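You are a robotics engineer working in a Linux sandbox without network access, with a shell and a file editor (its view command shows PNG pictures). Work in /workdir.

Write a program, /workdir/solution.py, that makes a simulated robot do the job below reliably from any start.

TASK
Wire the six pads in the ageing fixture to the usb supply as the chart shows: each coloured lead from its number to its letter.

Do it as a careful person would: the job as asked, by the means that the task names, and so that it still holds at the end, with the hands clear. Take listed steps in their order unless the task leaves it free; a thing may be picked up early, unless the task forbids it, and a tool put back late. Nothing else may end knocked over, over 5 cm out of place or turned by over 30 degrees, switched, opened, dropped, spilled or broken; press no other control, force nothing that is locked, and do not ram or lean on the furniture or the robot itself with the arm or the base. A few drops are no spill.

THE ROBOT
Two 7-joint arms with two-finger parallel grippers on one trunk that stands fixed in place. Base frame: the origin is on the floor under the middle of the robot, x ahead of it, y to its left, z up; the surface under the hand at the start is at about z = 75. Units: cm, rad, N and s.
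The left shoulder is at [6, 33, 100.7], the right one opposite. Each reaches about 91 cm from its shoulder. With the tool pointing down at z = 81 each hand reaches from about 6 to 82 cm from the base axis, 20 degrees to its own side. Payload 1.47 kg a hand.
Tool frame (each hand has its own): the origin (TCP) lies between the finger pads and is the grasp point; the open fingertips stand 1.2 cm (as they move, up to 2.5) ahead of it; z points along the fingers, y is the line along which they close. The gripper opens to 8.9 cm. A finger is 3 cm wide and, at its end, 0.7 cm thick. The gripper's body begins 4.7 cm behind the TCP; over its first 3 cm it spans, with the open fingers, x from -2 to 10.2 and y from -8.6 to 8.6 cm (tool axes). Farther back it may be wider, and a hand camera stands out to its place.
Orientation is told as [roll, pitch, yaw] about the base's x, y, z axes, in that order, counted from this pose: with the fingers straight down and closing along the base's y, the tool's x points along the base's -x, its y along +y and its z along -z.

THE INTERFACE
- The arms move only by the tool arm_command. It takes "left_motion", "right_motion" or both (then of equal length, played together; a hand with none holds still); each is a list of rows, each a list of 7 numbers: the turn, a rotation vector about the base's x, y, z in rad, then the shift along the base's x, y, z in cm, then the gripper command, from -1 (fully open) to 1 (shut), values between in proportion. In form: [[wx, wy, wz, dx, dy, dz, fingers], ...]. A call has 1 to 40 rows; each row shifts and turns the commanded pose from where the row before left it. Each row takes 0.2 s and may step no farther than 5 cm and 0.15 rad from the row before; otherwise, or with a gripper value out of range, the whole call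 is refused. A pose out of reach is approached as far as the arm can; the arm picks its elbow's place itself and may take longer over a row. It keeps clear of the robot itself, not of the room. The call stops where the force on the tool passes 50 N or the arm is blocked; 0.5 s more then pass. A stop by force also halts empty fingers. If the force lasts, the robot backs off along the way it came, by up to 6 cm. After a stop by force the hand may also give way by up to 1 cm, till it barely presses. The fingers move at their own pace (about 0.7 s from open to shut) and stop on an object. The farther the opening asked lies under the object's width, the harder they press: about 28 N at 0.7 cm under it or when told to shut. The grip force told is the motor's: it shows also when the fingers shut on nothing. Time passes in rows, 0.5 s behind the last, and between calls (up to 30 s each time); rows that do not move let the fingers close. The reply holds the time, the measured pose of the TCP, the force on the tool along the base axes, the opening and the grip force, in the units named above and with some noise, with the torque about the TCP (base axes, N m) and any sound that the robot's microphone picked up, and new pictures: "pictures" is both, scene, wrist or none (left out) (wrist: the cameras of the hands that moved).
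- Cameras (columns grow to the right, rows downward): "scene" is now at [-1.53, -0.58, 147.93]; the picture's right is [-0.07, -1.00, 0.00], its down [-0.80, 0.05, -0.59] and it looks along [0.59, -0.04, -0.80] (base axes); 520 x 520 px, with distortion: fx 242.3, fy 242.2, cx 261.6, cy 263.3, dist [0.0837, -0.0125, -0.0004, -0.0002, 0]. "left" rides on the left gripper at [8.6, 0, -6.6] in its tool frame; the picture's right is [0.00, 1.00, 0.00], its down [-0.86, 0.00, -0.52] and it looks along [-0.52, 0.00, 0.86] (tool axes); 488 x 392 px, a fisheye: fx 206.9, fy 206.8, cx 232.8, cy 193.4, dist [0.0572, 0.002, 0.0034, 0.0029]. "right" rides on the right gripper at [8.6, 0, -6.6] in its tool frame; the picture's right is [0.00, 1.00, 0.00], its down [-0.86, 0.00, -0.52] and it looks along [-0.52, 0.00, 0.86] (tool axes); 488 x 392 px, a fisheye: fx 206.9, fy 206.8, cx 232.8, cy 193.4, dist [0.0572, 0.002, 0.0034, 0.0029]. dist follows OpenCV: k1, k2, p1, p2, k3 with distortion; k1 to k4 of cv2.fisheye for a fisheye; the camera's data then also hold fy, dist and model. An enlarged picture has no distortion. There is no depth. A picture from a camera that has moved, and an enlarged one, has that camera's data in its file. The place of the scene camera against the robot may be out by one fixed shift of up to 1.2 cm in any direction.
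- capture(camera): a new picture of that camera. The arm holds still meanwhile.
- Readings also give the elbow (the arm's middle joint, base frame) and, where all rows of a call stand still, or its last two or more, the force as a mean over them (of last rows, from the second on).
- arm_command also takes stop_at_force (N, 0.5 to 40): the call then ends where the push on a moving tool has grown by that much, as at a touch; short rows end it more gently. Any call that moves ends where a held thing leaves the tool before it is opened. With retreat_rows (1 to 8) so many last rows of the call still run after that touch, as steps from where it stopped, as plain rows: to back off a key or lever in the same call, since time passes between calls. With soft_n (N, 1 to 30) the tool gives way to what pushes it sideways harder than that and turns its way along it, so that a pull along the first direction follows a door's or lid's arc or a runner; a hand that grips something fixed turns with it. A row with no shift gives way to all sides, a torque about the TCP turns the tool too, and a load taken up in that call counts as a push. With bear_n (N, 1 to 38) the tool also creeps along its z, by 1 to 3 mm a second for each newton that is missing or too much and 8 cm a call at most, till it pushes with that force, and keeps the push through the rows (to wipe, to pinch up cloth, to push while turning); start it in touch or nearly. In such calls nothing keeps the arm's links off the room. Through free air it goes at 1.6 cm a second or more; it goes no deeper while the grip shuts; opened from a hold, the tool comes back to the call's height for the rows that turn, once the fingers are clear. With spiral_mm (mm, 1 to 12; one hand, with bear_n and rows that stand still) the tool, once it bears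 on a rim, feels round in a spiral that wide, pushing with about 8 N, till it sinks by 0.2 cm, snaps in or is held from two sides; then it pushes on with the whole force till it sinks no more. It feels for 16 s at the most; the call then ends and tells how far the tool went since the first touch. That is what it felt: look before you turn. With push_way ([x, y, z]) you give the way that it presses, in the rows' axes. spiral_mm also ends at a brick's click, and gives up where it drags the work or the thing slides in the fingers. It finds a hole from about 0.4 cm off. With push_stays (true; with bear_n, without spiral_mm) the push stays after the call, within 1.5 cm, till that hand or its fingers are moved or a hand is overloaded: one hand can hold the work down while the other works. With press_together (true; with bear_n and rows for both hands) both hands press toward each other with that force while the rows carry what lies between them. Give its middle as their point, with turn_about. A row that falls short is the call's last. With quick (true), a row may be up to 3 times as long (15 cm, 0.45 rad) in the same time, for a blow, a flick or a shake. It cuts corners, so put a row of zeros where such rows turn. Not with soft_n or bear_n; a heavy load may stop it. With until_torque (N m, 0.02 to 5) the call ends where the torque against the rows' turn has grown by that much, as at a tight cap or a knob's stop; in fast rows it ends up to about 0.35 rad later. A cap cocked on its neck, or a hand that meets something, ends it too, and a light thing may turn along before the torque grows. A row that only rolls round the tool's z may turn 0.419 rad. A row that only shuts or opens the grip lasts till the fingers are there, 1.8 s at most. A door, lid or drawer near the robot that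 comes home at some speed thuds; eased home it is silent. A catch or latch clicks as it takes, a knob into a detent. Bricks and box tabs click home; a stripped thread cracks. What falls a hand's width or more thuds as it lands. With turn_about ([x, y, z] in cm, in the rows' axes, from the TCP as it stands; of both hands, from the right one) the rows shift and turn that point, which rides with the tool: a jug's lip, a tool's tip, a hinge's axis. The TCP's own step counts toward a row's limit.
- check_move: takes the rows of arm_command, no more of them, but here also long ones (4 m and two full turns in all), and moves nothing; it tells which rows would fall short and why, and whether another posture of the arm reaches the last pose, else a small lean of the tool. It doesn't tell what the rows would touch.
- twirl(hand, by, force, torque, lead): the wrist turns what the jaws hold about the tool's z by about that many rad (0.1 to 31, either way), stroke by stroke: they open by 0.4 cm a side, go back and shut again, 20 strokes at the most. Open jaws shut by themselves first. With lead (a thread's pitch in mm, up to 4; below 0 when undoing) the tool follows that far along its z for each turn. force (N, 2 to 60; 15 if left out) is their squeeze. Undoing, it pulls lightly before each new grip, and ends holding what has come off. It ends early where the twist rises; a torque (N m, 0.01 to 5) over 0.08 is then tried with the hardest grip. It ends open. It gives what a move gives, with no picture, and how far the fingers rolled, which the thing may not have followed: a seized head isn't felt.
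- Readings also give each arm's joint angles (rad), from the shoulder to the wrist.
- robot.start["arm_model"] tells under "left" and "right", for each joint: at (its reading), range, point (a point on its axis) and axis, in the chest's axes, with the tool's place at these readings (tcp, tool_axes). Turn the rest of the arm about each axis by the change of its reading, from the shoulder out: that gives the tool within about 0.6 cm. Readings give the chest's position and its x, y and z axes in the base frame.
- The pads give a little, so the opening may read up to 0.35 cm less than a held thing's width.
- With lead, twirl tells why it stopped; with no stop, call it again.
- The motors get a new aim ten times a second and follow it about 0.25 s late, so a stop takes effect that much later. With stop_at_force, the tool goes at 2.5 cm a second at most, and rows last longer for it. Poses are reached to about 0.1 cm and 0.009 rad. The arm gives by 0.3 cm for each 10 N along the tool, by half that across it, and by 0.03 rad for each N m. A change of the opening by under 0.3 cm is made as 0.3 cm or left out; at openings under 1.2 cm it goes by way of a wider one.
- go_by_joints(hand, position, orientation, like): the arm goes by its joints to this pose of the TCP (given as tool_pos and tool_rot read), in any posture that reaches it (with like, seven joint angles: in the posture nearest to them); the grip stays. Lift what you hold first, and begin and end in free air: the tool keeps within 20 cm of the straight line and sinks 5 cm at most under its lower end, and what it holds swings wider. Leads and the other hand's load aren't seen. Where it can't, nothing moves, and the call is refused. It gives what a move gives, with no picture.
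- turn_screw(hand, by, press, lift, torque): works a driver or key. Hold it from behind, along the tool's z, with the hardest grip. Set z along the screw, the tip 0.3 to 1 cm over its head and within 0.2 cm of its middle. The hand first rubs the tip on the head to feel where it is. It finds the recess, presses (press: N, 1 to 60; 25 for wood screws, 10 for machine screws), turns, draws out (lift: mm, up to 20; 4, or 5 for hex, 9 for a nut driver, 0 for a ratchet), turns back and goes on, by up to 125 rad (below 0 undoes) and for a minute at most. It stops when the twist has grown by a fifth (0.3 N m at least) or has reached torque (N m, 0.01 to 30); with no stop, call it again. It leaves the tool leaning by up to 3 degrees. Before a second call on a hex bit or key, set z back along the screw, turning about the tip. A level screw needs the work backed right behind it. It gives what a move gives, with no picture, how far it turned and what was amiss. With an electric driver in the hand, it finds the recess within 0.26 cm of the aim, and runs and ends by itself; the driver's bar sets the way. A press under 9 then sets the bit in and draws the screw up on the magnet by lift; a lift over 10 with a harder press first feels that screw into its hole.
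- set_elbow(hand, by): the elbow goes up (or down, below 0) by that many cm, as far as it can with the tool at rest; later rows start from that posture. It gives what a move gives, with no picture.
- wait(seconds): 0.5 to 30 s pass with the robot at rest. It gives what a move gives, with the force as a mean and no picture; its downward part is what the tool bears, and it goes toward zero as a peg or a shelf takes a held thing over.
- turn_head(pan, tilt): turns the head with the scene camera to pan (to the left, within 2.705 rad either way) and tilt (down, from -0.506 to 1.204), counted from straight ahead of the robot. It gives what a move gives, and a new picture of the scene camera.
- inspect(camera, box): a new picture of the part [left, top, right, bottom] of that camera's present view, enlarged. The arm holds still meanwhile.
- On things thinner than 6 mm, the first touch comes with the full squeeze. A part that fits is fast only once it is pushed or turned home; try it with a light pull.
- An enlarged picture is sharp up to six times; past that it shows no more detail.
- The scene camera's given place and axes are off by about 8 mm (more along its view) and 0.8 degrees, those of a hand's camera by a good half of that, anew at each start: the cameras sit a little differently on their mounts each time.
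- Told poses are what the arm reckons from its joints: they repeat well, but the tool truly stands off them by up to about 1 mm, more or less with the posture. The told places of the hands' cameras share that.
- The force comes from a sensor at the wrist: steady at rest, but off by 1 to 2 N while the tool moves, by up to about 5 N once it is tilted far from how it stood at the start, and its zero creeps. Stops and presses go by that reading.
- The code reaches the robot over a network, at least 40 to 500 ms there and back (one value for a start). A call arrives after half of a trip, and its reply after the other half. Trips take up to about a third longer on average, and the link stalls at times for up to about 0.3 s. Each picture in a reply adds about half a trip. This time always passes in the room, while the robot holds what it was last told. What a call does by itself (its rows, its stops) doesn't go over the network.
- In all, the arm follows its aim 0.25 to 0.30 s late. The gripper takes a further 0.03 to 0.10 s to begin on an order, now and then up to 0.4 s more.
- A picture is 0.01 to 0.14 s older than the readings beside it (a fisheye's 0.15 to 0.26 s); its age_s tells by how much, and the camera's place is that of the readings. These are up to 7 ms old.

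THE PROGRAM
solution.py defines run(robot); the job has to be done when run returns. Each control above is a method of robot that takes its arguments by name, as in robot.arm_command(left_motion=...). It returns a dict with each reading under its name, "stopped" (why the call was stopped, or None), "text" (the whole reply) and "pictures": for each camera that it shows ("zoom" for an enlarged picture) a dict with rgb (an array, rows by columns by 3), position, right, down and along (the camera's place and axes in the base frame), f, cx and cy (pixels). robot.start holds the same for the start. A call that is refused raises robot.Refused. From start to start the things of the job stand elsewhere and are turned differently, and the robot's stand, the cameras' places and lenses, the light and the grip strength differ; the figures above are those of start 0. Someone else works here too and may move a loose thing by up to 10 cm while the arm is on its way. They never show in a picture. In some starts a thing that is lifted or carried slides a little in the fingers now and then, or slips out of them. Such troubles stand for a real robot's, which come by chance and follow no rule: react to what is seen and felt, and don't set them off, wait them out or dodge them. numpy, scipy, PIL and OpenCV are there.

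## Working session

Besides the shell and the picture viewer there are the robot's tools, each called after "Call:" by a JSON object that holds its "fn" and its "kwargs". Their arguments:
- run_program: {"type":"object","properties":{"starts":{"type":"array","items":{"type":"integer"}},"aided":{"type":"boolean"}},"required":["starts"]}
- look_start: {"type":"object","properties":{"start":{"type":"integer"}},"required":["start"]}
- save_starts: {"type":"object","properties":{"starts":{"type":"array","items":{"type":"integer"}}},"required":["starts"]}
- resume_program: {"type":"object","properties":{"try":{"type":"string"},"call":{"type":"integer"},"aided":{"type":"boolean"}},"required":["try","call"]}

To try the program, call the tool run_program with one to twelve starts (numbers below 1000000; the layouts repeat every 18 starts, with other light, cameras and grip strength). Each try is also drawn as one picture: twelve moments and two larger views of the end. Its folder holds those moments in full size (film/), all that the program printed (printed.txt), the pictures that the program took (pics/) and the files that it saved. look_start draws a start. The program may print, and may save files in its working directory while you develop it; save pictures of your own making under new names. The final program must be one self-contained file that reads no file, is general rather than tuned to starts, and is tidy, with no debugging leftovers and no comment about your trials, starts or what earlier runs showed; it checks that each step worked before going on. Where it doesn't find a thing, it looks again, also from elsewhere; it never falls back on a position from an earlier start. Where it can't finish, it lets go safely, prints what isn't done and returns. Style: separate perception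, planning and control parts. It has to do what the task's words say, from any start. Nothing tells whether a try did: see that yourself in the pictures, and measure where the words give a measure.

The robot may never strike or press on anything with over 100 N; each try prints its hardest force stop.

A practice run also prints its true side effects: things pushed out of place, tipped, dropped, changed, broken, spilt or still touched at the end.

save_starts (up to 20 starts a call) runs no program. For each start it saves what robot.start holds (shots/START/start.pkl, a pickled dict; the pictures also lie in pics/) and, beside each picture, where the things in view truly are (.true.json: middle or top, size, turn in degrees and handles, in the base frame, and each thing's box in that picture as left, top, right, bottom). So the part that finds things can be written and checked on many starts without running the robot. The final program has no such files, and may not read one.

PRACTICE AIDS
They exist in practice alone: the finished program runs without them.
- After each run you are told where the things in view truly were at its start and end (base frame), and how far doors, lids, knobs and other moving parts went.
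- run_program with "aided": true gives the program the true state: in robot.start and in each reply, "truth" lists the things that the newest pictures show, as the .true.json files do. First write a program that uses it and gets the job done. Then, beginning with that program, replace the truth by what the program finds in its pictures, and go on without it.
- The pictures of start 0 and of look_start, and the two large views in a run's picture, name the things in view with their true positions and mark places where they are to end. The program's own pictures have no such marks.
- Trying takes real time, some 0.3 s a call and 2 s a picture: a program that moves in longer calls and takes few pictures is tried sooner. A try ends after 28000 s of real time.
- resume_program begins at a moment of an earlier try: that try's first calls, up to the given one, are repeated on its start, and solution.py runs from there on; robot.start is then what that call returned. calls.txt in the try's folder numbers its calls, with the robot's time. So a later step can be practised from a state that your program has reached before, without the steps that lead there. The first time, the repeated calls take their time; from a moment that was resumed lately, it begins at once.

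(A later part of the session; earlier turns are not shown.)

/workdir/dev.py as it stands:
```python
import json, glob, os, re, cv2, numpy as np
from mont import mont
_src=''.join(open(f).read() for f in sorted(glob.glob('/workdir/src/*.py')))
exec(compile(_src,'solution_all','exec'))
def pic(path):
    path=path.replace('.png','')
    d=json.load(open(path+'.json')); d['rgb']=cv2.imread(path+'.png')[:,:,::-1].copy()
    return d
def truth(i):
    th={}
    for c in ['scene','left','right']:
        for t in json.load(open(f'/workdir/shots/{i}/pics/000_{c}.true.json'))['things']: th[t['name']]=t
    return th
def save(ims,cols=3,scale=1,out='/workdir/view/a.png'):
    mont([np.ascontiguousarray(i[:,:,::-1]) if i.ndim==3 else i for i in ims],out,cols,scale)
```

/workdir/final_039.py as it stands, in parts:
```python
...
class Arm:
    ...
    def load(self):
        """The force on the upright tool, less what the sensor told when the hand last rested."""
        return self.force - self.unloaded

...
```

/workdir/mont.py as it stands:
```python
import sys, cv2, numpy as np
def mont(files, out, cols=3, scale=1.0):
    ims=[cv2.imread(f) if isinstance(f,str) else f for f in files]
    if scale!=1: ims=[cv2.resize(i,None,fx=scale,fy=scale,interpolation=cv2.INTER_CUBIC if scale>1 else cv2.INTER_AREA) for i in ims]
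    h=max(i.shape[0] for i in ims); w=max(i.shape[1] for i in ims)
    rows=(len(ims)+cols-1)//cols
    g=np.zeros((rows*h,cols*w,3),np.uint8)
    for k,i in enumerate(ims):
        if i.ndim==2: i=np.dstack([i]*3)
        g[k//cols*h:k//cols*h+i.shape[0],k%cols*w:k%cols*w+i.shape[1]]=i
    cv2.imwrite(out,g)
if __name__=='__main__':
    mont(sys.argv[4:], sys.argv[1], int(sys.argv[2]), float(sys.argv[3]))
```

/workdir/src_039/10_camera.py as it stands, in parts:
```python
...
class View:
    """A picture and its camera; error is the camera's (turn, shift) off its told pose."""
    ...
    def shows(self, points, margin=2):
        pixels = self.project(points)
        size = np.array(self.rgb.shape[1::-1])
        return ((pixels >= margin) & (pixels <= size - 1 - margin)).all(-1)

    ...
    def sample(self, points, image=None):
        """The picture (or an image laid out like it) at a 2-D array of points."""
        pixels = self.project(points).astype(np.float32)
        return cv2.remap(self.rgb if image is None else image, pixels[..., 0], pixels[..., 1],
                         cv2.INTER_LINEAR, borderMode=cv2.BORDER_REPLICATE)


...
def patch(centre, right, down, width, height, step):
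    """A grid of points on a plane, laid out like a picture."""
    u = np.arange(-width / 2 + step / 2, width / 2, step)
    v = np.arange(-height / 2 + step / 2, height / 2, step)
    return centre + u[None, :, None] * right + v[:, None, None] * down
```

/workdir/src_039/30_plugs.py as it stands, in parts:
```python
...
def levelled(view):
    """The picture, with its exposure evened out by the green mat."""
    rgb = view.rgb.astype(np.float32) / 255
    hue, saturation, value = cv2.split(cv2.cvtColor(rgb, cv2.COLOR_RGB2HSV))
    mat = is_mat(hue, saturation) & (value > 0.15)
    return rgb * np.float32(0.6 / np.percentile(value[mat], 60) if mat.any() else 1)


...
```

View /workdir/view/a.png

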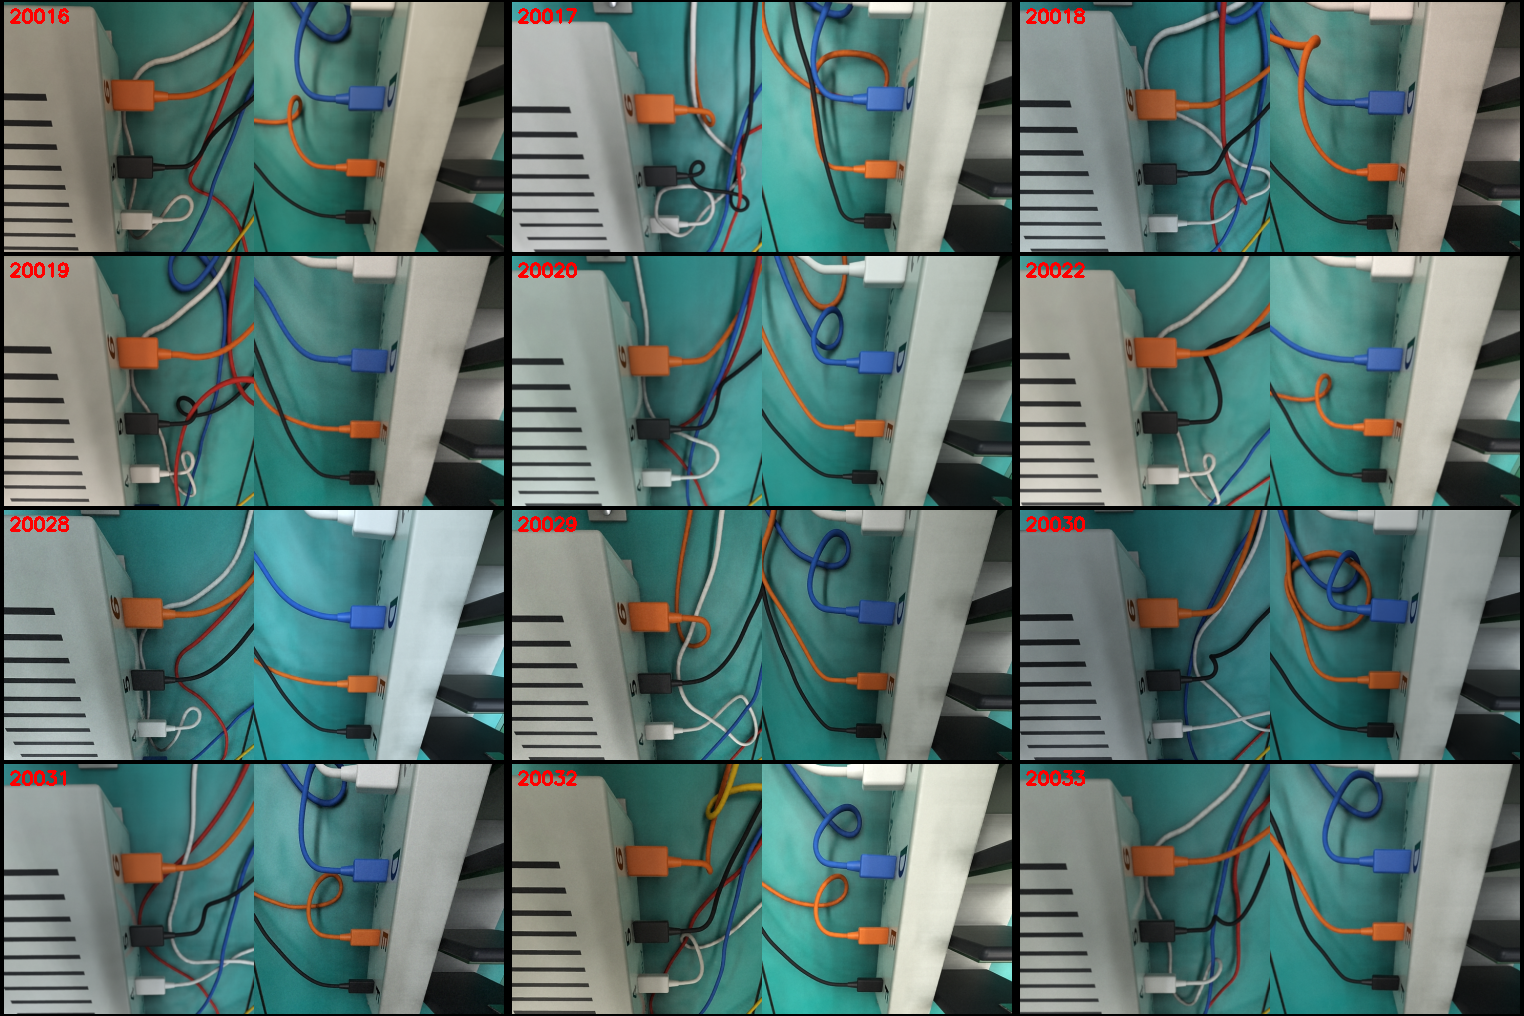

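Call:
{"fn": "run_program", "kwargs": {"starts": [30011,30013,30014,30015,30016,30017,30007,30009,30018,30019,30020,30023]}}

```text
start 30011: the program ran to its end; ended at 998 s after 462 calls; force stops 0; side effects: none; picture: runs/040_start30011/film.png
truly, at the start (base frame, cm): red test lead middle [40.0, 21.8, 75.3]; wide red plug middle [41.1, 6.6, 75.6], turned -169.0 degrees; small red plug middle [45.1, 7.0, 75.5], turned -167.0 degrees; yellow test lead middle [32.7, -20.2, 75.2]; wide yellow plug middle [36.2, -5.2, 75.4], turned -20.0 degrees; small yellow plug middle [40.1, -6.6, 75.4], turned -19.0 degrees; blue test lead middle [51.5, -30.1, 75.2]; wide blue plug middle [49.7, -14.8, 75.4], turned -1.0 degrees; small blue plug middle [53.9, -14.8, 75.4], turned -1.0 degrees; white test lead middle [53.0, 18.4, 75.3]; wide white plug middle [51.6, 3.8, 75.4], turned 168.0 degrees; small white plug middle [55.7, 2.9, 75.4], turned 168.0 degrees; black test lead middle [42.4, 15.2, 75.3]; wide black plug middle [32.1, 3.7, 75.4], turned 146.0 degrees; small black plug middle [35.6, 1.3, 75.4], turned 146.0 degrees; orange test lead middle [33.4, -27.9, 75.3]
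truly, at the end (base frame, cm): red test lead middle [50.8, 3.1, 77.8]; wide red plug middle [57.1, 21.8, 79.2], turned -89.0 degrees; small red plug middle [57.1, -15.7, 79.2], turned -91.0 degrees; yellow test lead middle [44.8, -0.8, 76.9]; wide yellow plug middle [57.1, 17.3, 79.2], turned -90.0 degrees; small yellow plug middle [57.1, -11.2, 79.2], turned -89.0 degrees; blue test lead middle [51.7, -8.6, 76.7]; wide blue plug middle [57.1, 12.8, 79.2], turned -90.0 degrees; small blue plug middle [57.1, -24.7, 79.2], turned -91.0 degrees; white test lead middle [51.9, -4.1, 76.6]; wide white plug middle [57.1, 8.3, 79.2], turned -91.0 degrees; small white plug middle [57.1, -20.2, 79.2], turned -90.0 degrees; black test lead middle [48.8, -11.4, 76.7]; wide black plug middle [57.1, 3.8, 79.2], turned -90.0 degrees; small black plug middle [57.1, -33.7, 79.2], turned 90.0 degrees; orange test lead middle [46.0, -14.0, 78.9]
All leads are plugged in.

start 30013: the program ran to its end; ended at 2309 s after 1134 calls; force stops 0; side effects: none; picture: runs/040_start30013/film.png
truly, at the start (base frame, cm): red test lead middle [43.9, 16.7, 75.4]; wide red plug middle [39.2, 2.3, 75.4], turned 170.0 degrees; small red plug middle [43.3, 1.6, 75.4], turned 170.0 degrees; yellow test lead middle [29.2, -23.5, 75.2]; wide yellow plug middle [25.4, -8.5, 75.4], turned 6.0 degrees; small yellow plug middle [29.6, -8.0, 75.4], turned 6.0 degrees; blue test lead middle [41.8, -24.9, 75.2]; wide blue plug middle [44.6, -9.7, 75.4], turned -18.0 degrees; small blue plug middle [48.6, -11.0, 75.4], turned -18.0 degrees; white test lead middle [38.2, 25.0, 75.3]; wide white plug middle [43.9, 10.8, 75.4], turned -156.0 degrees; small white plug middle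 [47.6, 12.7, 75.4], turned -153.0 degrees; black test lead middle [32.3, 30.1, 75.3]; wide black plug middle [26.7, 16.0, 75.4], turned 169.0 degrees; small black plug middle [30.5, 14.4, 75.4], turned 167.0 degrees; orange test lead middle [39.7, -23.5, 75.4]
truly, at the end (base frame, cm): red test lead middle [48.4, 10.1, 78.6]; wide red plug middle [52.1, 26.8, 79.2], turned -90.0 degrees; small red plug middle [52.1, -10.8, 79.2], turned -90.0 degrees; yellow test lead middle [38.7, 9.1, 77.0]; wide yellow plug middle [52.1, 22.2, 79.2], turned -89.0 degrees; small yellow plug middle [52.1, -6.2, 79.2], turned -90.0 degrees; blue test lead middle [46.1, -4.1, 76.5]; wide blue plug middle [52.1, 17.8, 79.1], turned -90.0 degrees; small blue plug middle [52.1, -19.7, 79.2], turned -90.0 degrees; white test lead middle [44.6, 2.1, 77.7]; wide white plug middle [52.1, 13.2, 79.3], turned -89.0 degrees; small white plug middle [52.1, -15.2, 79.2], turned -91.0 degrees; black test lead middle [43.4, -10.0, 76.9]; wide black plug middle [52.1, 8.7, 79.2], turned -89.0 degrees; small black plug middle [52.1, -28.8, 79.2], turned -90.0 degrees; orange test lead middle [42.1, -11.9, 76.4]
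The wide yellow plug has come out of its socket and has to go in again.
All leads are plugged in.

start 30014: the program ran to its end; ended at 1049 s after 557 calls; force stops 0; side effects: none; picture: runs/040_start30014/film.png
truly, at the start (base frame, cm): red test lead middle [54.3, 18.0, 75.3]; wide red plug middle [51.0, 3.4, 75.4], turned 169.0 degrees; small red plug middle [55.1, 2.5, 75.4], turned 169.0 degrees; yellow test lead middle [28.2, -18.6, 74.9]; wide yellow plug middle [32.6, -3.8, 75.4], turned -24.0 degrees; small yellow plug middle [36.5, -5.5, 75.4], turned -24.0 degrees; blue test lead middle [54.9, -24.9, 75.2]; wide blue plug middle [49.5, -10.4, 75.4], turned 12.0 degrees; small blue plug middle [53.6, -9.5, 75.4], turned 12.0 degrees; white test lead middle [49.2, 34.3, 75.2]; wide white plug middle [49.2, 18.8, 75.4], turned -172.0 degrees; small white plug middle [53.4, 19.4, 75.4], turned -172.0 degrees; black test lead middle [40.6, 28.4, 75.2]; wide black plug middle [34.7, 14.1, 75.4], turned 166.0 degrees; small black plug middle [38.8, 13.0, 75.4], turned 166.0 degrees; orange test lead middle [45.0, -17.9, 75.2]
truly, at the end (base frame, cm): red test lead middle [51.9, 13.8, 77.2]; wide red plug middle [57.1, 31.7, 79.2], turned -87.0 degrees; small red plug middle [57.1, -5.7, 79.1], turned -90.0 degrees; yellow test lead middle [43.8, 12.6, 76.8]; wide yellow plug middle [57.1, 27.3, 79.2], turned -90.0 degrees; small yellow plug middle [57.1, -1.2, 79.2], turned -90.0 degrees; blue test lead middle [49.0, 3.9, 76.8]; wide blue plug middle [57.0, 22.7, 79.2], turned -88.0 degrees; small blue plug middle [57.1, -14.8, 79.2], turned -88.0 degrees; white test lead middle [50.8, 8.3, 77.7]; wide white plug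 middle [57.1, 18.3, 79.2], turned -90.0 degrees; small white plug middle [57.1, -10.1, 79.2], turned -94.0 degrees; black test lead middle [46.4, -3.7, 77.4]; wide black plug middle [57.1, 13.8, 79.2], turned -90.0 degrees; small black plug middle [57.1, -23.7, 79.2], turned 90.0 degrees; orange test lead middle [48.5, -8.1, 76.4]
The small black plug has come out of its socket and has to go in again.
All leads are plugged in.

start 30015: the program ran to its end; ended at 975 s after 451 calls; force stops 0; side effects: none; picture: runs/040_start30015/film.png
truly, at the start (base frame, cm): red test lead middle [41.9, 28.4, 75.2]; wide red plug middle [37.8, 13.5, 75.4], turned 172.0 degrees; small red plug middle [41.9, 12.9, 75.4], turned 172.0 degrees; yellow test lead middle [23.3, -21.3, 75.0]; wide yellow plug middle [27.1, -6.4, 75.4], turned -22.0 degrees; small yellow plug middle [31.0, -7.9, 75.4], turned -22.0 degrees; blue test lead middle [49.4, -30.9, 75.2]; wide blue plug middle [44.4, -16.3, 75.4], turned 11.0 degrees; small blue plug middle [48.6, -15.5, 75.4], turned 11.0 degrees; white test lead middle [47.7, 24.9, 75.2]; wide white plug middle [45.6, 9.6, 75.4], turned 180.0 degrees; small white plug middle [49.8, 9.5, 75.4], turned 180.0 degrees; black test lead middle [28.7, 26.3, 75.2]; wide black plug middle [25.6, 11.1, 75.4], turned 176.0 degrees; small black plug middle [29.8, 10.8, 75.4], turned 176.0 degrees; orange test lead middle [34.4, -34.1, 75.2]
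truly, at the end (base frame, cm): red test lead middle [47.1, 4.0, 77.0]; wide red plug middle [52.1, 21.8, 79.2], turned -90.0 degrees; small red plug middle [52.1, -15.7, 79.2], turned 90.0 degrees; yellow test lead middle [38.8, 2.8, 76.6]; wide yellow plug middle [52.1, 17.3, 79.2], turned -90.0 degrees; small yellow plug middle [52.1, -11.2, 79.2], turned -90.0 degrees; blue test lead middle [47.5, -8.7, 76.7]; wide blue plug middle [52.1, 12.8, 79.1], turned -90.0 degrees; small blue plug middle [52.1, -24.7, 79.2], turned -91.0 degrees; white test lead middle [48.8, -1.6, 76.7]; wide white plug middle [52.1, 8.3, 79.2], turned -90.0 degrees; small white plug middle [52.1, -20.2, 79.2], turned -92.0 degrees; black test lead middle [43.1, -14.8, 77.0]; wide black plug middle [52.1, 3.7, 79.2], turned -90.0 degrees; small black plug middle [52.1, -33.7, 79.2], turned -90.0 degrees; orange test lead middle [43.3, -18.2, 76.3]
All leads are plugged in.

start 30016: the program ran to its end; ended at 1115 s after 495 calls; force stops 0; side effects: none; picture: runs/040_start30016/film.png
truly, at the start (base frame, cm): red test lead middle [44.6, 13.9, 75.2]; wide red plug middle [45.1, -1.4, 75.4], turned -172.0 degrees; small red plug middle [49.3, -1.1, 75.4], turned -172.0 degrees; yellow test lead middle [32.5, -25.5, 75.0]; wide yellow plug middle [35.4, -10.4, 75.4], turned -19.0 degrees; small yellow plug middle [39.5, -11.6, 75.4], turned -19.0 degrees; blue test lead middle [57.8, -19.0, 75.2]; wide blue plug middle [55.8, -4.5, 75.4], turned 16.0 degrees; small blue plug middle [59.8, -3.3, 75.4], turned 16.0 degrees; white test lead middle [56.0, 28.5, 75.2]; wide white plug middle [54.6, 13.1, 75.4], turned -177.0 degrees; small white plug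 middle [58.8, 13.3, 75.4], turned -177.0 degrees; black test lead middle [36.7, 22.0, 75.2]; wide black plug middle [35.9, 6.3, 75.4], turned 175.0 degrees; small black plug middle [40.0, 7.2, 75.4], turned -177.0 degrees; orange test lead middle [33.7, -15.4, 75.0]
truly, at the end (base frame, cm): red test lead middle [53.9, 10.0, 76.7]; wide red plug middle [62.1, 26.8, 79.2], turned -90.0 degrees; small red plug middle [62.1, -10.7, 79.2], turned -90.0 degrees; yellow test lead middle [48.8, 7.8, 76.6]; wide yellow plug middle [62.1, 22.3, 79.2], turned -90.0 degrees; small yellow plug middle [62.1, -6.2, 79.2], turned -90.0 degrees; blue test lead middle [55.3, -1.3, 77.2]; wide blue plug middle [62.1, 17.8, 79.2], turned -90.0 degrees; small blue plug middle [62.1, -19.7, 79.2], turned -90.0 degrees; white test lead middle [57.3, -0.1, 76.4]; wide white plug middle [62.1, 13.3, 79.2], turned -91.0 degrees; small white plug middle [62.1, -15.2, 79.2], turned -90.0 degrees; black test lead middle [50.7, -10.4, 77.3]; wide black plug middle [62.1, 8.8, 79.2], turned -90.0 degrees; small black plug middle [62.1, -28.7, 79.2], turned 90.0 degrees; orange test lead middle [48.9, -9.7, 76.6]
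All leads are plugged in.

start 30017: the program ran to its end; ended at 876 s after 450 calls; force stops 0; side effects: none; picture: runs/040_start30017/film.png
truly, at the start (base frame, cm): red test lead middle [37.2, 25.6, 75.2]; wide red plug middle [41.3, 10.8, 75.4], turned -157.0 degrees; small red plug middle [45.2, 12.4, 75.4], turned -157.0 degrees; yellow test lead middle [33.6, -13.9, 75.2]; wide yellow plug middle [30.2, 1.2, 75.4], turned 6.0 degrees; small yellow plug middle [34.4, 1.5, 75.4], turned 5.0 degrees; blue test lead middle [52.1, -17.0, 75.2]; wide blue plug middle [48.9, -2.7, 75.4], turned 20.0 degrees; small blue plug middle [52.8, -1.2, 75.4], turned 20.0 degrees; white test lead middle [49.1, 21.4, 75.2]; wide white plug middle [49.5, 5.9, 75.4], turned -171.0 degrees; small white plug middle [53.6, 6.5, 75.4], turned -171.0 degrees; black test lead middle [25.2, 25.1, 71.9]; wide black plug middle [31.2, 11.9, 75.5], turned -146.0 degrees; small black plug middle [34.5, 14.4, 75.5], turned -144.0 degrees; orange test lead middle [36.4, -21.7, 75.3]
truly, at the end (base frame, cm): red test lead middle [49.9, 8.4, 76.4]; wide red plug middle [57.1, 26.8, 79.2], turned -90.0 degrees; small red plug middle [57.1, -10.7, 79.2], turned -90.0 degrees; yellow test lead middle [46.2, 2.9, 76.8]; wide yellow plug middle [57.1, 22.3, 79.2], turned -90.0 degrees; small yellow plug middle [57.1, -6.2, 79.2], turned -89.0 degrees; blue test lead middle [50.6, -0.8, 76.9]; wide blue plug middle [57.1, 17.8, 79.2], turned -90.0 degrees; small blue plug middle [57.1, -19.7, 79.2], turned -90.0 degrees; white test lead middle [53.9, 2.9, 76.6]; wide white plug middle [57.1, 13.3, 79.2], turned -90.0 degrees; small white plug middle [57.1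, -15.2, 79.1], turned -91.0 degrees; black test lead middle [49.5, -9.8, 77.9]; wide black plug middle [57.1, 8.8, 79.2], turned -89.0 degrees; small black plug middle [57.1, -28.7, 79.2], turned -90.0 degrees; orange test lead middle [48.2, -12.7, 76.5]
All leads are plugged in.

start 30007: the program ran to its end; ended at 9526 s after 4149 calls; force stops 0; side effects: none; picture: runs/040_start30007/film.png
truly, at the start (base frame, cm): red test lead middle [54.8, 1.9, 75.3]; wide red plug middle [52.6, -13.7, 75.4], turned -179.0 degrees; small red plug middle [56.9, -13.2, 75.4], turned 179.0 degrees; yellow test lead middle [39.3, -34.4, 75.2]; wide yellow plug middle [36.4, -19.2, 75.4], turned 3.0 degrees; small yellow plug middle [40.6, -18.9, 75.4], turned 3.0 degrees; blue test lead middle [55.3, -35.9, 75.3]; wide blue plug middle [55.9, -20.3, 75.4], turned -11.0 degrees; small blue plug middle [60.2, -21.3, 75.4], turned -11.0 degrees; white test lead middle [58.4, 9.2, 75.3]; wide white plug middle [54.7, -5.8, 75.4], turned 171.0 degrees; small white plug middle [58.9, -6.3, 75.4], turned 175.0 degrees; black test lead middle [54.1, 6.3, 75.4]; wide black plug middle [42.7, -5.3, 75.4], turned 144.0 degrees; small black plug middle [47.4, -6.8, 75.5], turned 140.0 degrees; orange test lead middle [53.3, -43.1, 75.3]
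truly, at the end (base frame, cm): red test lead middle [49.2, -16.2, 77.2]; wide red plug middle [46.3, -9.2, 75.7], turned 84.0 degrees; small red plug middle [62.1, -25.7, 79.2], turned -91.0 degrees; yellow test lead middle [45.4, -13.6, 78.1]; wide yellow plug middle [48.1, 1.1, 75.4], turned -42.0 degrees; small yellow plug middle [62.0, -21.0, 79.3], turned -96.0 degrees; blue test lead middle [56.3, -16.2, 77.5]; wide blue plug middle [61.9, 2.5, 79.2], turned -82.0 degrees; small blue plug middle [62.0, -35.0, 79.2], turned -83.0 degrees; white test lead middle [52.1, -17.7, 76.6]; wide white plug middle [62.1, -1.7, 79.2], turned -90.0 degrees; small white plug middle [62.0, -30.1, 79.2], turned -95.0 degrees; black test lead middle [55.2, -22.8, 77.7]; wide black plug middle [62.0, -6.4, 79.2], turned 96.0 degrees; orange test lead middle [54.0, -25.0, 78.6]; wide orange plug middle [62.0, -10.6, 79.2], turned 87.0 degrees
The small red plug has come out of its socket and has to go in again.
The wide red plug has come out of its socket and has to go in again.
The small black plug has come out of its socket and has to go in again.
The wide red plug has come out of its socket and has to go in again.
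The small black plug has come out of its socket and has to go in again.
The small black plug has come out of its socket and has to go in again.
The wide red plug has come out of its socket and has to go in again.
The small black plug has come out of its socket and has to go in again.
The small black plug has come out of its socket and has to go in again.
The wide red plug has come out of its socket and has to go in again.
The small black plug has come out of its socket and has to go in again.
The wide blue plug has come out of its socket and has to go in again.
The wide orange plug has come out of its socket and has to go in again.
The wide black plug has come out of its socket and has to go in again.
The wide red plug has come out of its socket and has to go in again.
The small yellow plug has come out of its socket and has to go in again.
The small orange plug has come out of its socket and has to go in again.
The small black plug has come out of its socket and has to go in again.
The wide red plug has come out of its socket and has to go in again.
The small yellow plug has come out of its socket and has to go in again.
The wide yellow plug has come out of its socket and has to go in again.
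The wide yellow plug has come out of its socket and has to go in again.
The small black plug has come out of its socket and has to go in again.
The wide red plug has come out of its socket and has to go in again.
The small black plug has come out of its socket and has to go in again.
The small black plug has come out of its socket and has to go in again.
The small black plug has come out of its socket and has to go in again.
The wide red plug has come out of its socket and has to go in again.
Not done (too many tries were needed). Not plugged in: wide red plug

start 30009: the program ran to its end; ended at 1166 s after 626 calls; force stops 0; side effects: none; picture: runs/040_start30009/film.png
truly, at the start (base frame, cm): red test lead middle [34.7, 18.9, 75.3]; wide red plug middle [41.4, 5.4, 75.4], turned -146.0 degrees; small red plug middle [44.9, 7.7, 75.4], turned -146.0 degrees; yellow test lead middle [39.3, -29.7, 75.2]; wide yellow plug middle [32.1, -16.0, 75.4], turned 20.0 degrees; small yellow plug middle [36.1, -14.6, 75.4], turned 20.0 degrees; blue test lead middle [52.7, -21.6, 75.2]; wide blue plug middle [50.8, -6.9, 75.4], turned 13.0 degrees; small blue plug middle [54.9, -5.9, 75.4], turned 13.0 degrees; white test lead middle [54.7, 22.5, 75.2]; wide white plug middle [51.9, 7.3, 75.4], turned 177.0 degrees; small white plug middle [56.1, 7.1, 75.4], turned 177.0 degrees; black test lead middle [43.9, 28.2, 75.2]; wide black plug middle [33.9, 16.4, 75.4], turned 147.0 degrees; small black plug middle [37.4, 14.1, 75.4], turned 147.0 degrees; orange test lead middle [38.2, -22.5, 75.3]
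truly, at the end (base frame, cm): red test lead middle [48.9, 2.1, 77.8]; wide red plug middle [57.1, 21.8, 79.2], turned -90.0 degrees; small red plug middle [57.1, -15.7, 79.2], turned -90.0 degrees; yellow test lead middle [43.8, 2.4, 76.9]; wide yellow plug middle [57.1, 17.3, 79.2], turned -90.0 degrees; small yellow plug middle [57.1, -11.2, 79.2], turned -90.0 degrees; blue test lead middle [51.8, -6.3, 76.7]; wide blue plug middle [57.1, 12.8, 79.2], turned -90.0 degrees; small blue plug middle [57.1, -24.7, 79.2], turned -91.0 degrees; white test lead middle [54.1, -1.7, 76.7]; wide white plug middle [57.1, 8.3, 79.2], turned -90.0 degrees; small white plug middle [57.1, -20.2, 79.2], turned -90.0 degrees; black test lead middle [49.8, -10.9, 77.0]; wide black plug middle [57.1, 3.8, 79.3], turned -90.0 degrees; small black plug middle [57.1, -33.7, 79.2], turned -90.0 degrees; orange test lead middle [50.5, -14.9, 76.6]
All leads are plugged in.

start 30018: the program ran to its end; ended at 1006 s after 549 calls; force stops 0; side effects: none; picture: runs/040_start30018/film.png
truly, at the start (base frame, cm): red test lead middle [38.4, 17.5, 75.2]; wide red plug middle [39.7, 2.1, 75.4], turned -168.0 degrees; small red plug middle [43.8, 3.0, 75.4], turned -168.0 degrees; yellow test lead middle [26.3, -14.4, 75.2]; wide yellow plug middle [28.0, 1.0, 75.4], turned -14.0 degrees; small yellow plug middle [32.1, 0.0, 75.4], turned -14.0 degrees; blue test lead middle [47.6, -21.6, 75.2]; wide blue plug middle [44.9, -7.6, 75.4], turned 24.0 degrees; small blue plug middle [48.8, -5.9, 75.4], turned 24.0 degrees; white test lead middle [47.8, 29.8, 75.2]; wide white plug middle [46.0, 15.8, 75.4], turned 158.0 degrees; small white plug middle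 [49.9, 14.2, 75.4], turned 158.0 degrees; black test lead middle [28.5, 39.6, 75.2]; wide black plug middle [29.0, 24.1, 75.4], turned -170.0 degrees; small black plug middle [33.1, 24.8, 75.4], turned -170.0 degrees; orange test lead middle [37.5, -21.8, 75.2]
truly, at the end (base frame, cm): red test lead middle [44.9, 13.6, 77.8]; wide red plug middle [52.1, 31.7, 79.1], turned -88.0 degrees; small red plug middle [52.1, -5.8, 79.2], turned -90.0 degrees; yellow test lead middle [38.8, 12.4, 76.9]; wide yellow plug middle [52.1, 27.3, 79.2], turned -90.0 degrees; small yellow plug middle [52.1, -1.2, 79.2], turned -90.0 degrees; blue test lead middle [40.8, 4.7, 76.4]; wide blue plug middle [52.1, 22.8, 79.2], turned -90.0 degrees; small blue plug middle [52.1, -14.7, 79.2], turned -90.0 degrees; white test lead middle [48.1, 9.4, 76.5]; wide white plug middle [52.1, 18.2, 79.2], turned -90.0 degrees; small white plug middle [52.1, -10.3, 79.2], turned -91.0 degrees; black test lead middle [42.6, -4.7, 77.5]; wide black plug middle [52.1, 13.7, 79.2], turned -90.0 degrees; small black plug middle [52.1, -23.7, 79.2], turned -90.0 degrees; orange test lead middle [39.0, -5.3, 76.6]
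All leads are plugged in.

start 30019: the program ran to its end; ended at 1000 s after 528 calls; force stops 0; side effects: none; picture: runs/040_start30019/film.png
truly, at the start (base frame, cm): red test lead middle [48.7, 16.1, 75.2]; wide red plug middle [49.8, 0.6, 75.4], turned -168.0 degrees; small red plug middle [53.9, 1.5, 75.4], turned -168.0 degrees; yellow test lead middle [36.5, -41.5, 73.9]; wide yellow plug middle [42.1, -27.3, 75.5], turned -30.0 degrees; small yellow plug middle [45.7, -29.4, 75.4], turned -30.0 degrees; blue test lead middle [63.9, -43.4, 75.3]; wide blue plug middle [59.3, -29.2, 75.4], turned 17.0 degrees; small blue plug middle [63.3, -27.9, 75.4], turned 17.0 degrees; white test lead middle [60.4, 2.5, 75.2]; wide white plug middle [60.2, -13.3, 75.4], turned -157.0 degrees; small white plug middle [64.1, -11.7, 75.4], turned -157.0 degrees; black test lead middle [46.4, 3.1, 75.2]; wide black plug middle [46.0, -11.1, 75.4], turned 164.0 degrees; small black plug middle [50.0, -12.3, 75.4], turned 164.0 degrees; orange test lead middle [60.6, -35.4, 75.2]
truly, at the end (base frame, cm): red test lead middle [56.5, -7.6, 76.6]; wide red plug middle [67.1, 11.8, 79.2], turned -89.0 degrees; small red plug middle [67.1, -25.7, 79.2], turned 90.0 degrees; yellow test lead middle [55.0, -9.0, 77.3]; wide yellow plug middle [67.1, 7.3, 79.2], turned -90.0 degrees; small yellow plug middle [67.1, -21.2, 79.2], turned -91.0 degrees; blue test lead middle [59.2, -17.5, 76.6]; wide blue plug middle [67.1, 2.8, 79.2], turned -90.0 degrees; small blue plug middle [67.1, -34.7, 79.2], turned -89.0 degrees; white test lead middle [61.7, -11.0, 77.5]; wide white plug middle [67.1, -1.8, 79.2], turned -88.0 degrees; small white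 plug middle [67.1, -30.2, 79.2], turned -90.0 degrees; black test lead middle [58.4, -24.7, 77.1]; wide black plug middle [67.1, -6.3, 79.2], turned -90.0 degrees; small black plug middle [67.1, -43.7, 79.2], turned -91.0 degrees; orange test lead middle [60.8, -26.9, 76.2]
All leads are plugged in.

start 30020: the program ran to its end; ended at 1410 s after 705 calls; force stops 0; side effects: none; picture: runs/040_start30020/film.png
truly, at the start (base frame, cm): red test lead middle [46.3, 24.2, 75.2]; wide red plug middle [45.4, 8.8, 75.4], turned -175.0 degrees; small red plug middle [49.6, 9.1, 75.4], turned -175.0 degrees; yellow test lead middle [41.2, -25.9, 75.2]; wide yellow plug middle [42.6, -10.9, 75.4], turned -7.0 degrees; small yellow plug middle [46.8, -11.4, 75.4], turned -7.0 degrees; blue test lead middle [49.9, -39.4, 75.3]; wide blue plug middle [54.8, -24.9, 75.4], turned -23.0 degrees; small blue plug middle [58.6, -26.5, 75.4], turned -27.0 degrees; white test lead middle [53.8, 12.6, 75.2]; wide white plug middle [55.4, -2.8, 75.4], turned -166.0 degrees; small white plug middle [59.5, -1.9, 75.4], turned -166.0 degrees; black test lead middle [38.9, 19.9, 75.2]; wide black plug middle [37.9, 4.4, 75.4], turned -176.0 degrees; small black plug middle [42.1, 4.7, 75.4], turned -176.0 degrees; orange test lead middle [48.4, -33.7, 75.3]
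truly, at the end (base frame, cm): red test lead middle [52.5, -2.1, 76.3]; wide red plug middle [62.0, 16.7, 79.2], turned -86.0 degrees; small red plug middle [62.1, -20.7, 79.2], turned 90.0 degrees; yellow test lead middle [51.9, -4.1, 76.7]; wide yellow plug middle [62.1, 12.3, 79.2], turned -90.0 degrees; small yellow plug middle [62.1, -16.2, 79.2], turned -91.0 degrees; blue test lead middle [57.4, -12.8, 76.7]; wide blue plug middle [62.1, 7.8, 79.2], turned -90.0 degrees; small blue plug middle [62.1, -29.7, 79.2], turned -92.0 degrees; white test lead middle [57.5, -5.7, 76.6]; wide white plug middle [62.1, 3.3, 79.2], turned -90.0 degrees; small white plug middle [62.1, -25.2, 79.2], turned -90.0 degrees; black test lead middle [51.2, -19.4, 77.1]; wide black plug middle [62.1, -1.2, 79.1], turned -89.0 degrees; small black plug middle [62.1, -38.7, 79.2], turned -90.0 degrees; orange test lead middle [55.5, -21.2, 77.2]
All leads are plugged in.

start 30023: the program ran to its end; ended at 1246 s after 645 calls; force stops 0; side effects: none; picture: runs/040_start30023/film.png
truly, at the start (base frame, cm): red test lead middle [34.8, 26.9, 75.3]; wide red plug middle [41.6, 12.9, 75.4], turned -146.0 degrees; small red plug middle [45.3, 15.6, 75.5], turned -148.0 degrees; yellow test lead middle [40.6, -25.5, 75.4]; wide yellow plug middle [32.1, -13.0, 75.4], turned 19.0 degrees; small yellow plug middle [34.5, -11.2, 75.4], turned 25.0 degrees; blue test lead middle [54.3, -24.2, 75.2]; wide blue plug middle [49.4, -9.5, 75.4], turned 10.0 degrees; small blue plug middle [53.6, -8.8, 75.4], turned 10.0 degrees; white test lead middle [53.8, 19.9, 75.2]; wide white plug middle [50.4, 4.8, 75.4], turned 175.0 degrees; small white plug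 middle [54.5, 4.4, 75.4], turned 175.0 degrees; black test lead middle [41.9, 27.5, 75.3]; wide black plug middle [32.3, 15.5, 75.5], turned 150.0 degrees; small black plug middle [36.2, 12.9, 75.5], turned 149.0 degrees; orange test lead middle [40.9, -15.9, 75.2]
truly, at the end (base frame, cm): red test lead middle [49.2, 8.6, 77.3]; wide red plug middle [57.1, 26.7, 79.2], turned -88.0 degrees; small red plug middle [57.1, -10.8, 79.2], turned -90.0 degrees; yellow test lead middle [43.8, 7.0, 76.6]; wide yellow plug middle [57.1, 22.3, 79.2], turned -90.0 degrees; small yellow plug middle [57.1, -6.2, 79.2], turned -90.0 degrees; blue test lead middle [51.5, -3.7, 76.6]; wide blue plug middle [57.1, 17.7, 79.2], turned -89.0 degrees; small blue plug middle [57.1, -19.8, 79.2], turned -90.0 degrees; white test lead middle [53.2, 2.5, 76.3]; wide white plug middle [57.1, 13.3, 79.2], turned -90.0 degrees; small white plug middle [57.1, -15.3, 79.2], turned -90.0 degrees; black test lead middle [50.4, -9.8, 76.9]; wide black plug middle [57.1, 8.8, 79.2], turned -89.0 degrees; small black plug middle [57.1, -28.8, 79.2], turned 90.0 degrees; orange test lead middle [50.3, -11.9, 77.5]
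All leads are plugged in.
```

```bash
cd /workdir
cat > ovs.py <<'E'
import glob,sys,json,cv2,numpy as np
from dev import *
d=sys.argv[1]
z=sorted(glob.glob(d+'/pics/*zoom.json'),key=lambda p:int(p.split('/')[-1].split('_')[0]))
sc=[p for p in z if json.load(open(p))['position'][2]>130]
print(len(z),len(sc),[p.split('/')[-1][:-10] for p in sc[:12]], sc[-1])
E
python3 ovs.py runs/040_start30007; cat t10.py; ls runs/040_start30007 runs/040_start30007/film
```

```text
424 324 ['006', '007', '008', '009', '044', '045', '078', '079', '091', '092', '103', '104'] runs/040_start30007/pics/4217_zoom.json
from dev import *
from t9 import *
ims=[]
for a in sys.argv[1:]:
    run,i=a.split(':'); ps,err=calib(run)
    vs=[View(pic(z),err['scene']) for z in overviews(run)[int(i)]]
    mid=(ps[0].centre+ps[1].centre)/2
    P=patch(np.array([mid[0]-13,mid[1],75.4]),np.array([0,-1.,0]),np.array([-1.,0,0]),75,36,0.15)
    out=np.zeros(P.shape,np.uint8)
    for v in vs:
        m=v.shows(P); out[m]=np.clip(v.sample(P,levelled(v))[m]*255,0,255)
    for g in (0,10,20): out[int((5+g)/0.15),::6]=255
    cv2.putText(out,a[4:],(4,230),0,0.5,(255,255,0),1); ims.append(out)
save(ims,3,1)
runs/040_start30007:
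calls.txt
film
film.png
pics
printed.txt
solution.py

runs/040_start30007/film:
00_0s.png
01_113s.png
02_343s.png
03_1019s.png
04_1544s.png
05_2346s.png
06_3207s.png
07_3950s.png
08_4855s.png
09_6611s.png
10_8123s.png
11_9526s.png
```

View /workdir/runs/040_start30007/film.png

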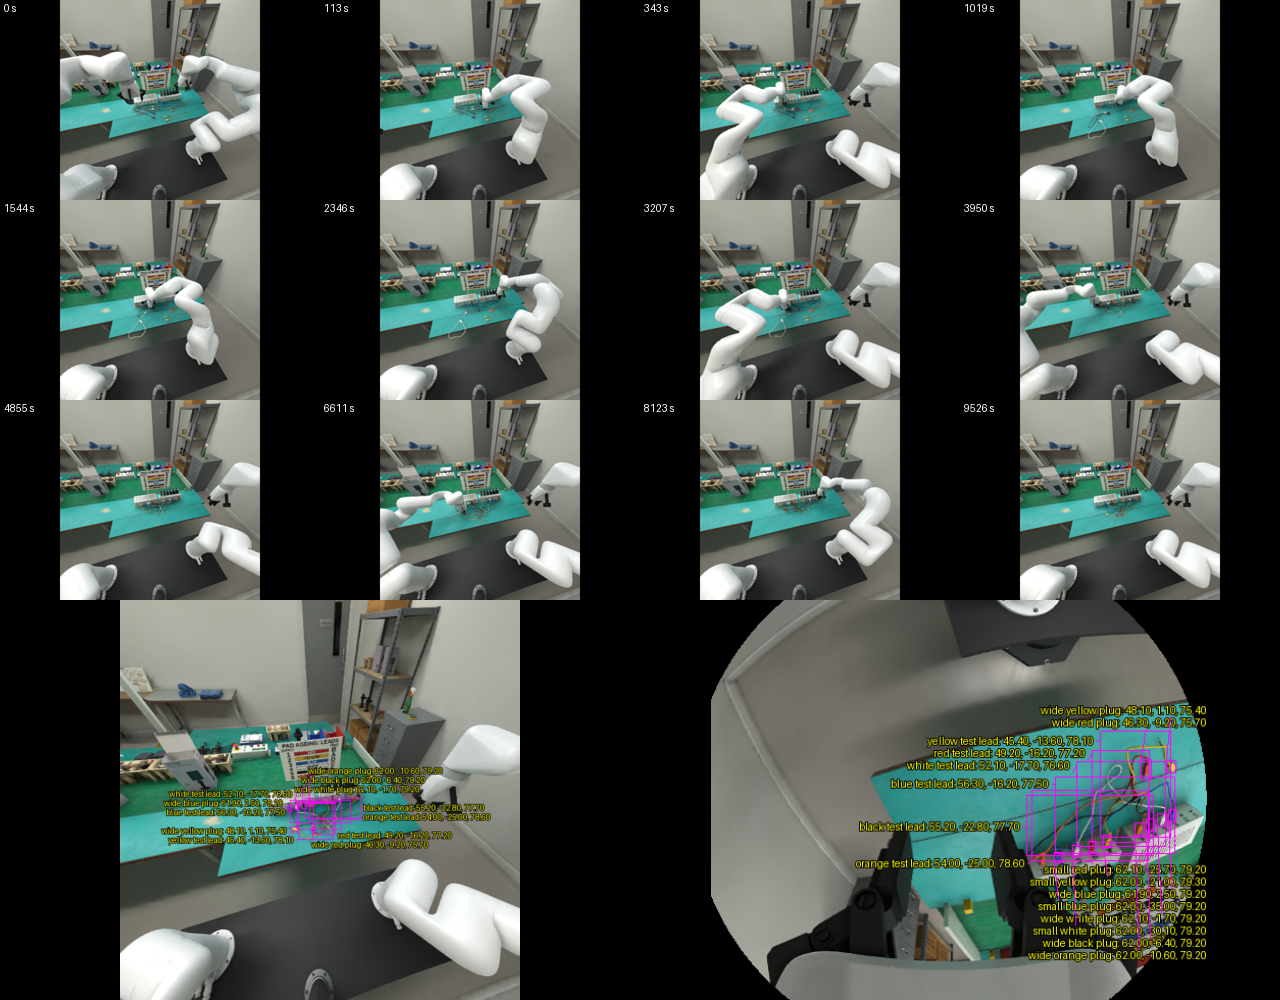

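```bash
cd /workdir && cat > ovs.py <<'E'
import glob,sys,json,cv2,numpy as np
from dev import *
d=sys.argv[1]; fx,fy=float(sys.argv[2]),float(sys.argv[3])
z=sorted(glob.glob(d+'/pics/*zoom.json'),key=lambda p:int(p.split('/')[-1].split('_')[0]))
sc=[p for p in z if json.load(open(p))['position'][2]>130][4:]
ims=[]
for i in map(int,sys.argv[4:]):
    vs=[View(pic(p[:-5])) for p in sc[2*i:2*i+2]]
    P=patch(np.array([fx-13,fy,75.4]),np.array([0,-1.,0]),np.array([-1.,0,0]),75,38,0.15)
    out=np.zeros(P.shape,np.uint8)
    for v in vs:
        m=v.shows(P); out[m]=np.clip(v.sample(P,levelled(v))[m]*255,0,255)
    cv2.putText(out,'%d pic %s'%(i,sc[2*i].split('/')[-1][:-10]),(4,245),0,0.5,(255,255,0),1); ims.append(out)
save(ims,3,1)
E
grep -n "def pic" -A6 dev.py; python3 ovs.py runs/040_start30007 63.5 -15 0 2 4 6 8 10 12 14 16 18 20 22 24 26 28
```

```text
5:def pic(path):
6-    path=path.replace('.png','')
7-    d=json.load(open(path+'.json')); d['rgb']=cv2.imread(path+'.png')[:,:,::-1].copy()
8-    return d
9-def truth(i):
10-    th={}
11-    for c in ['scene','left','right']:
```

View /workdir/view/a.png

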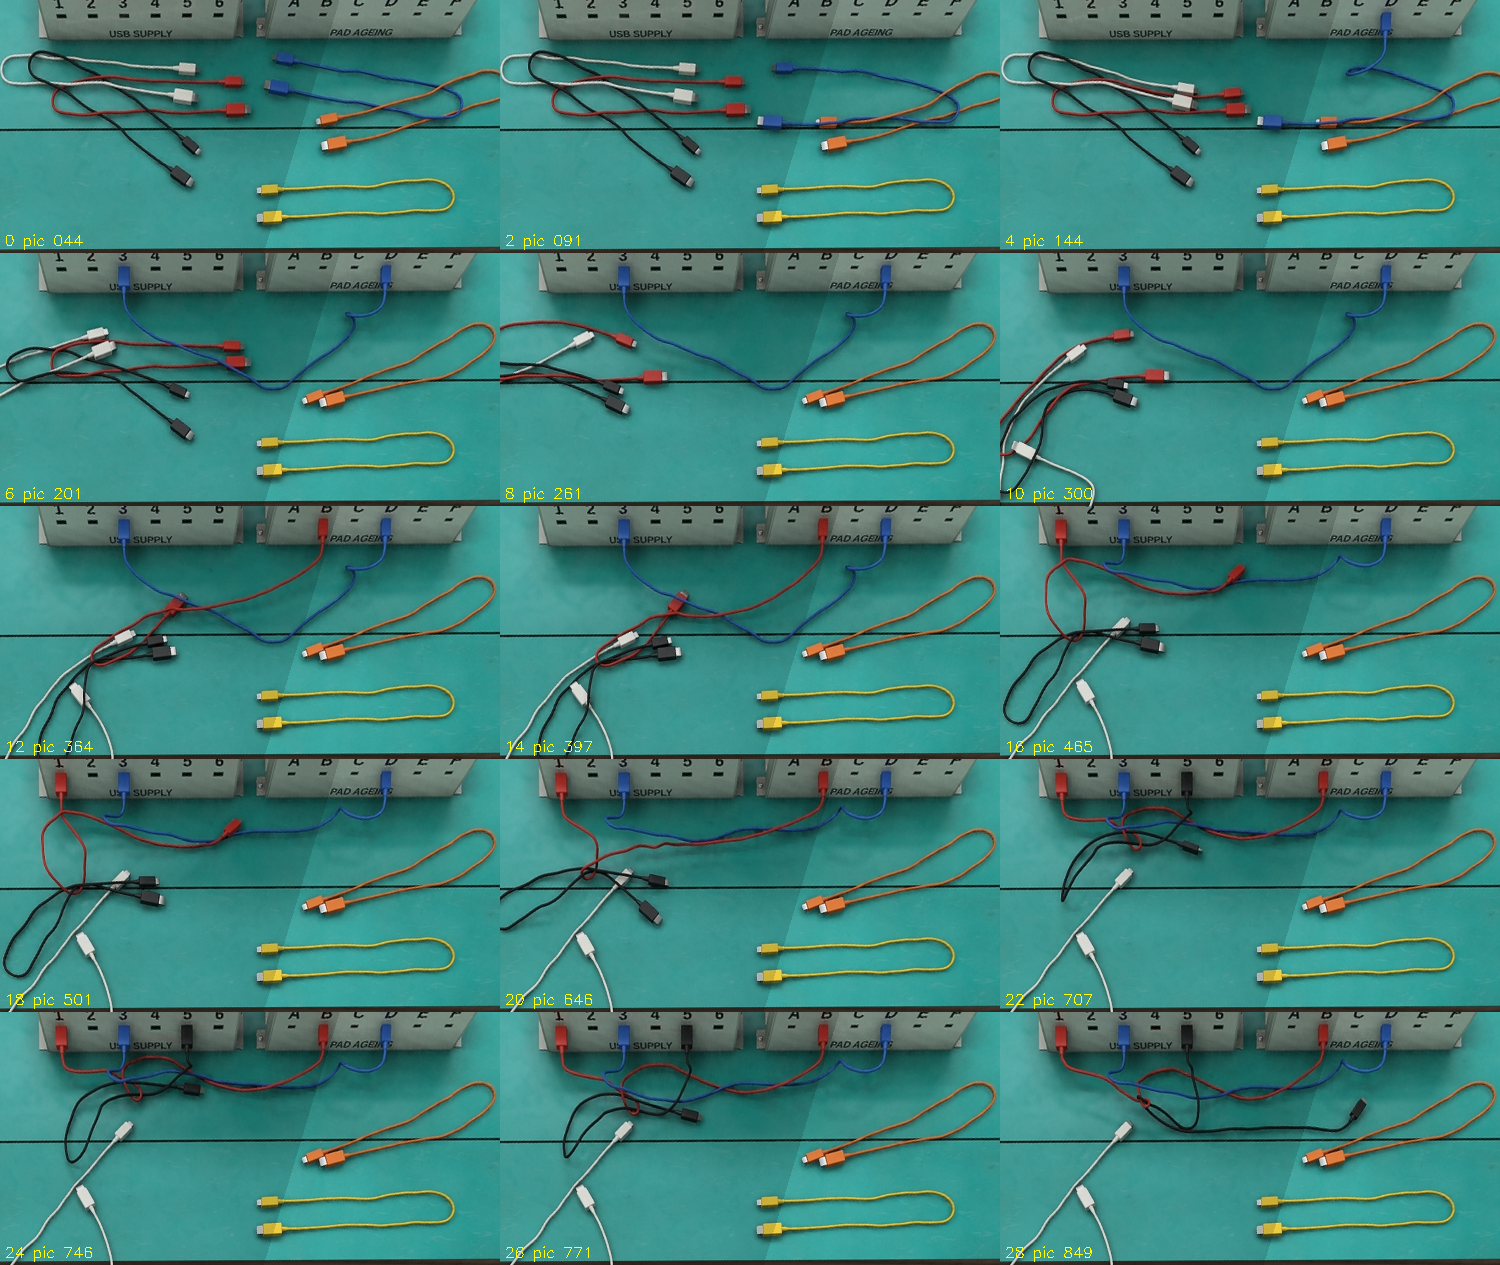

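```bash
cd /workdir && python3 ovs.py runs/040_start30007 63.5 -15 30 34 38 44 50 60 70 85 100 120 140 159
```

```text
(no output)
```

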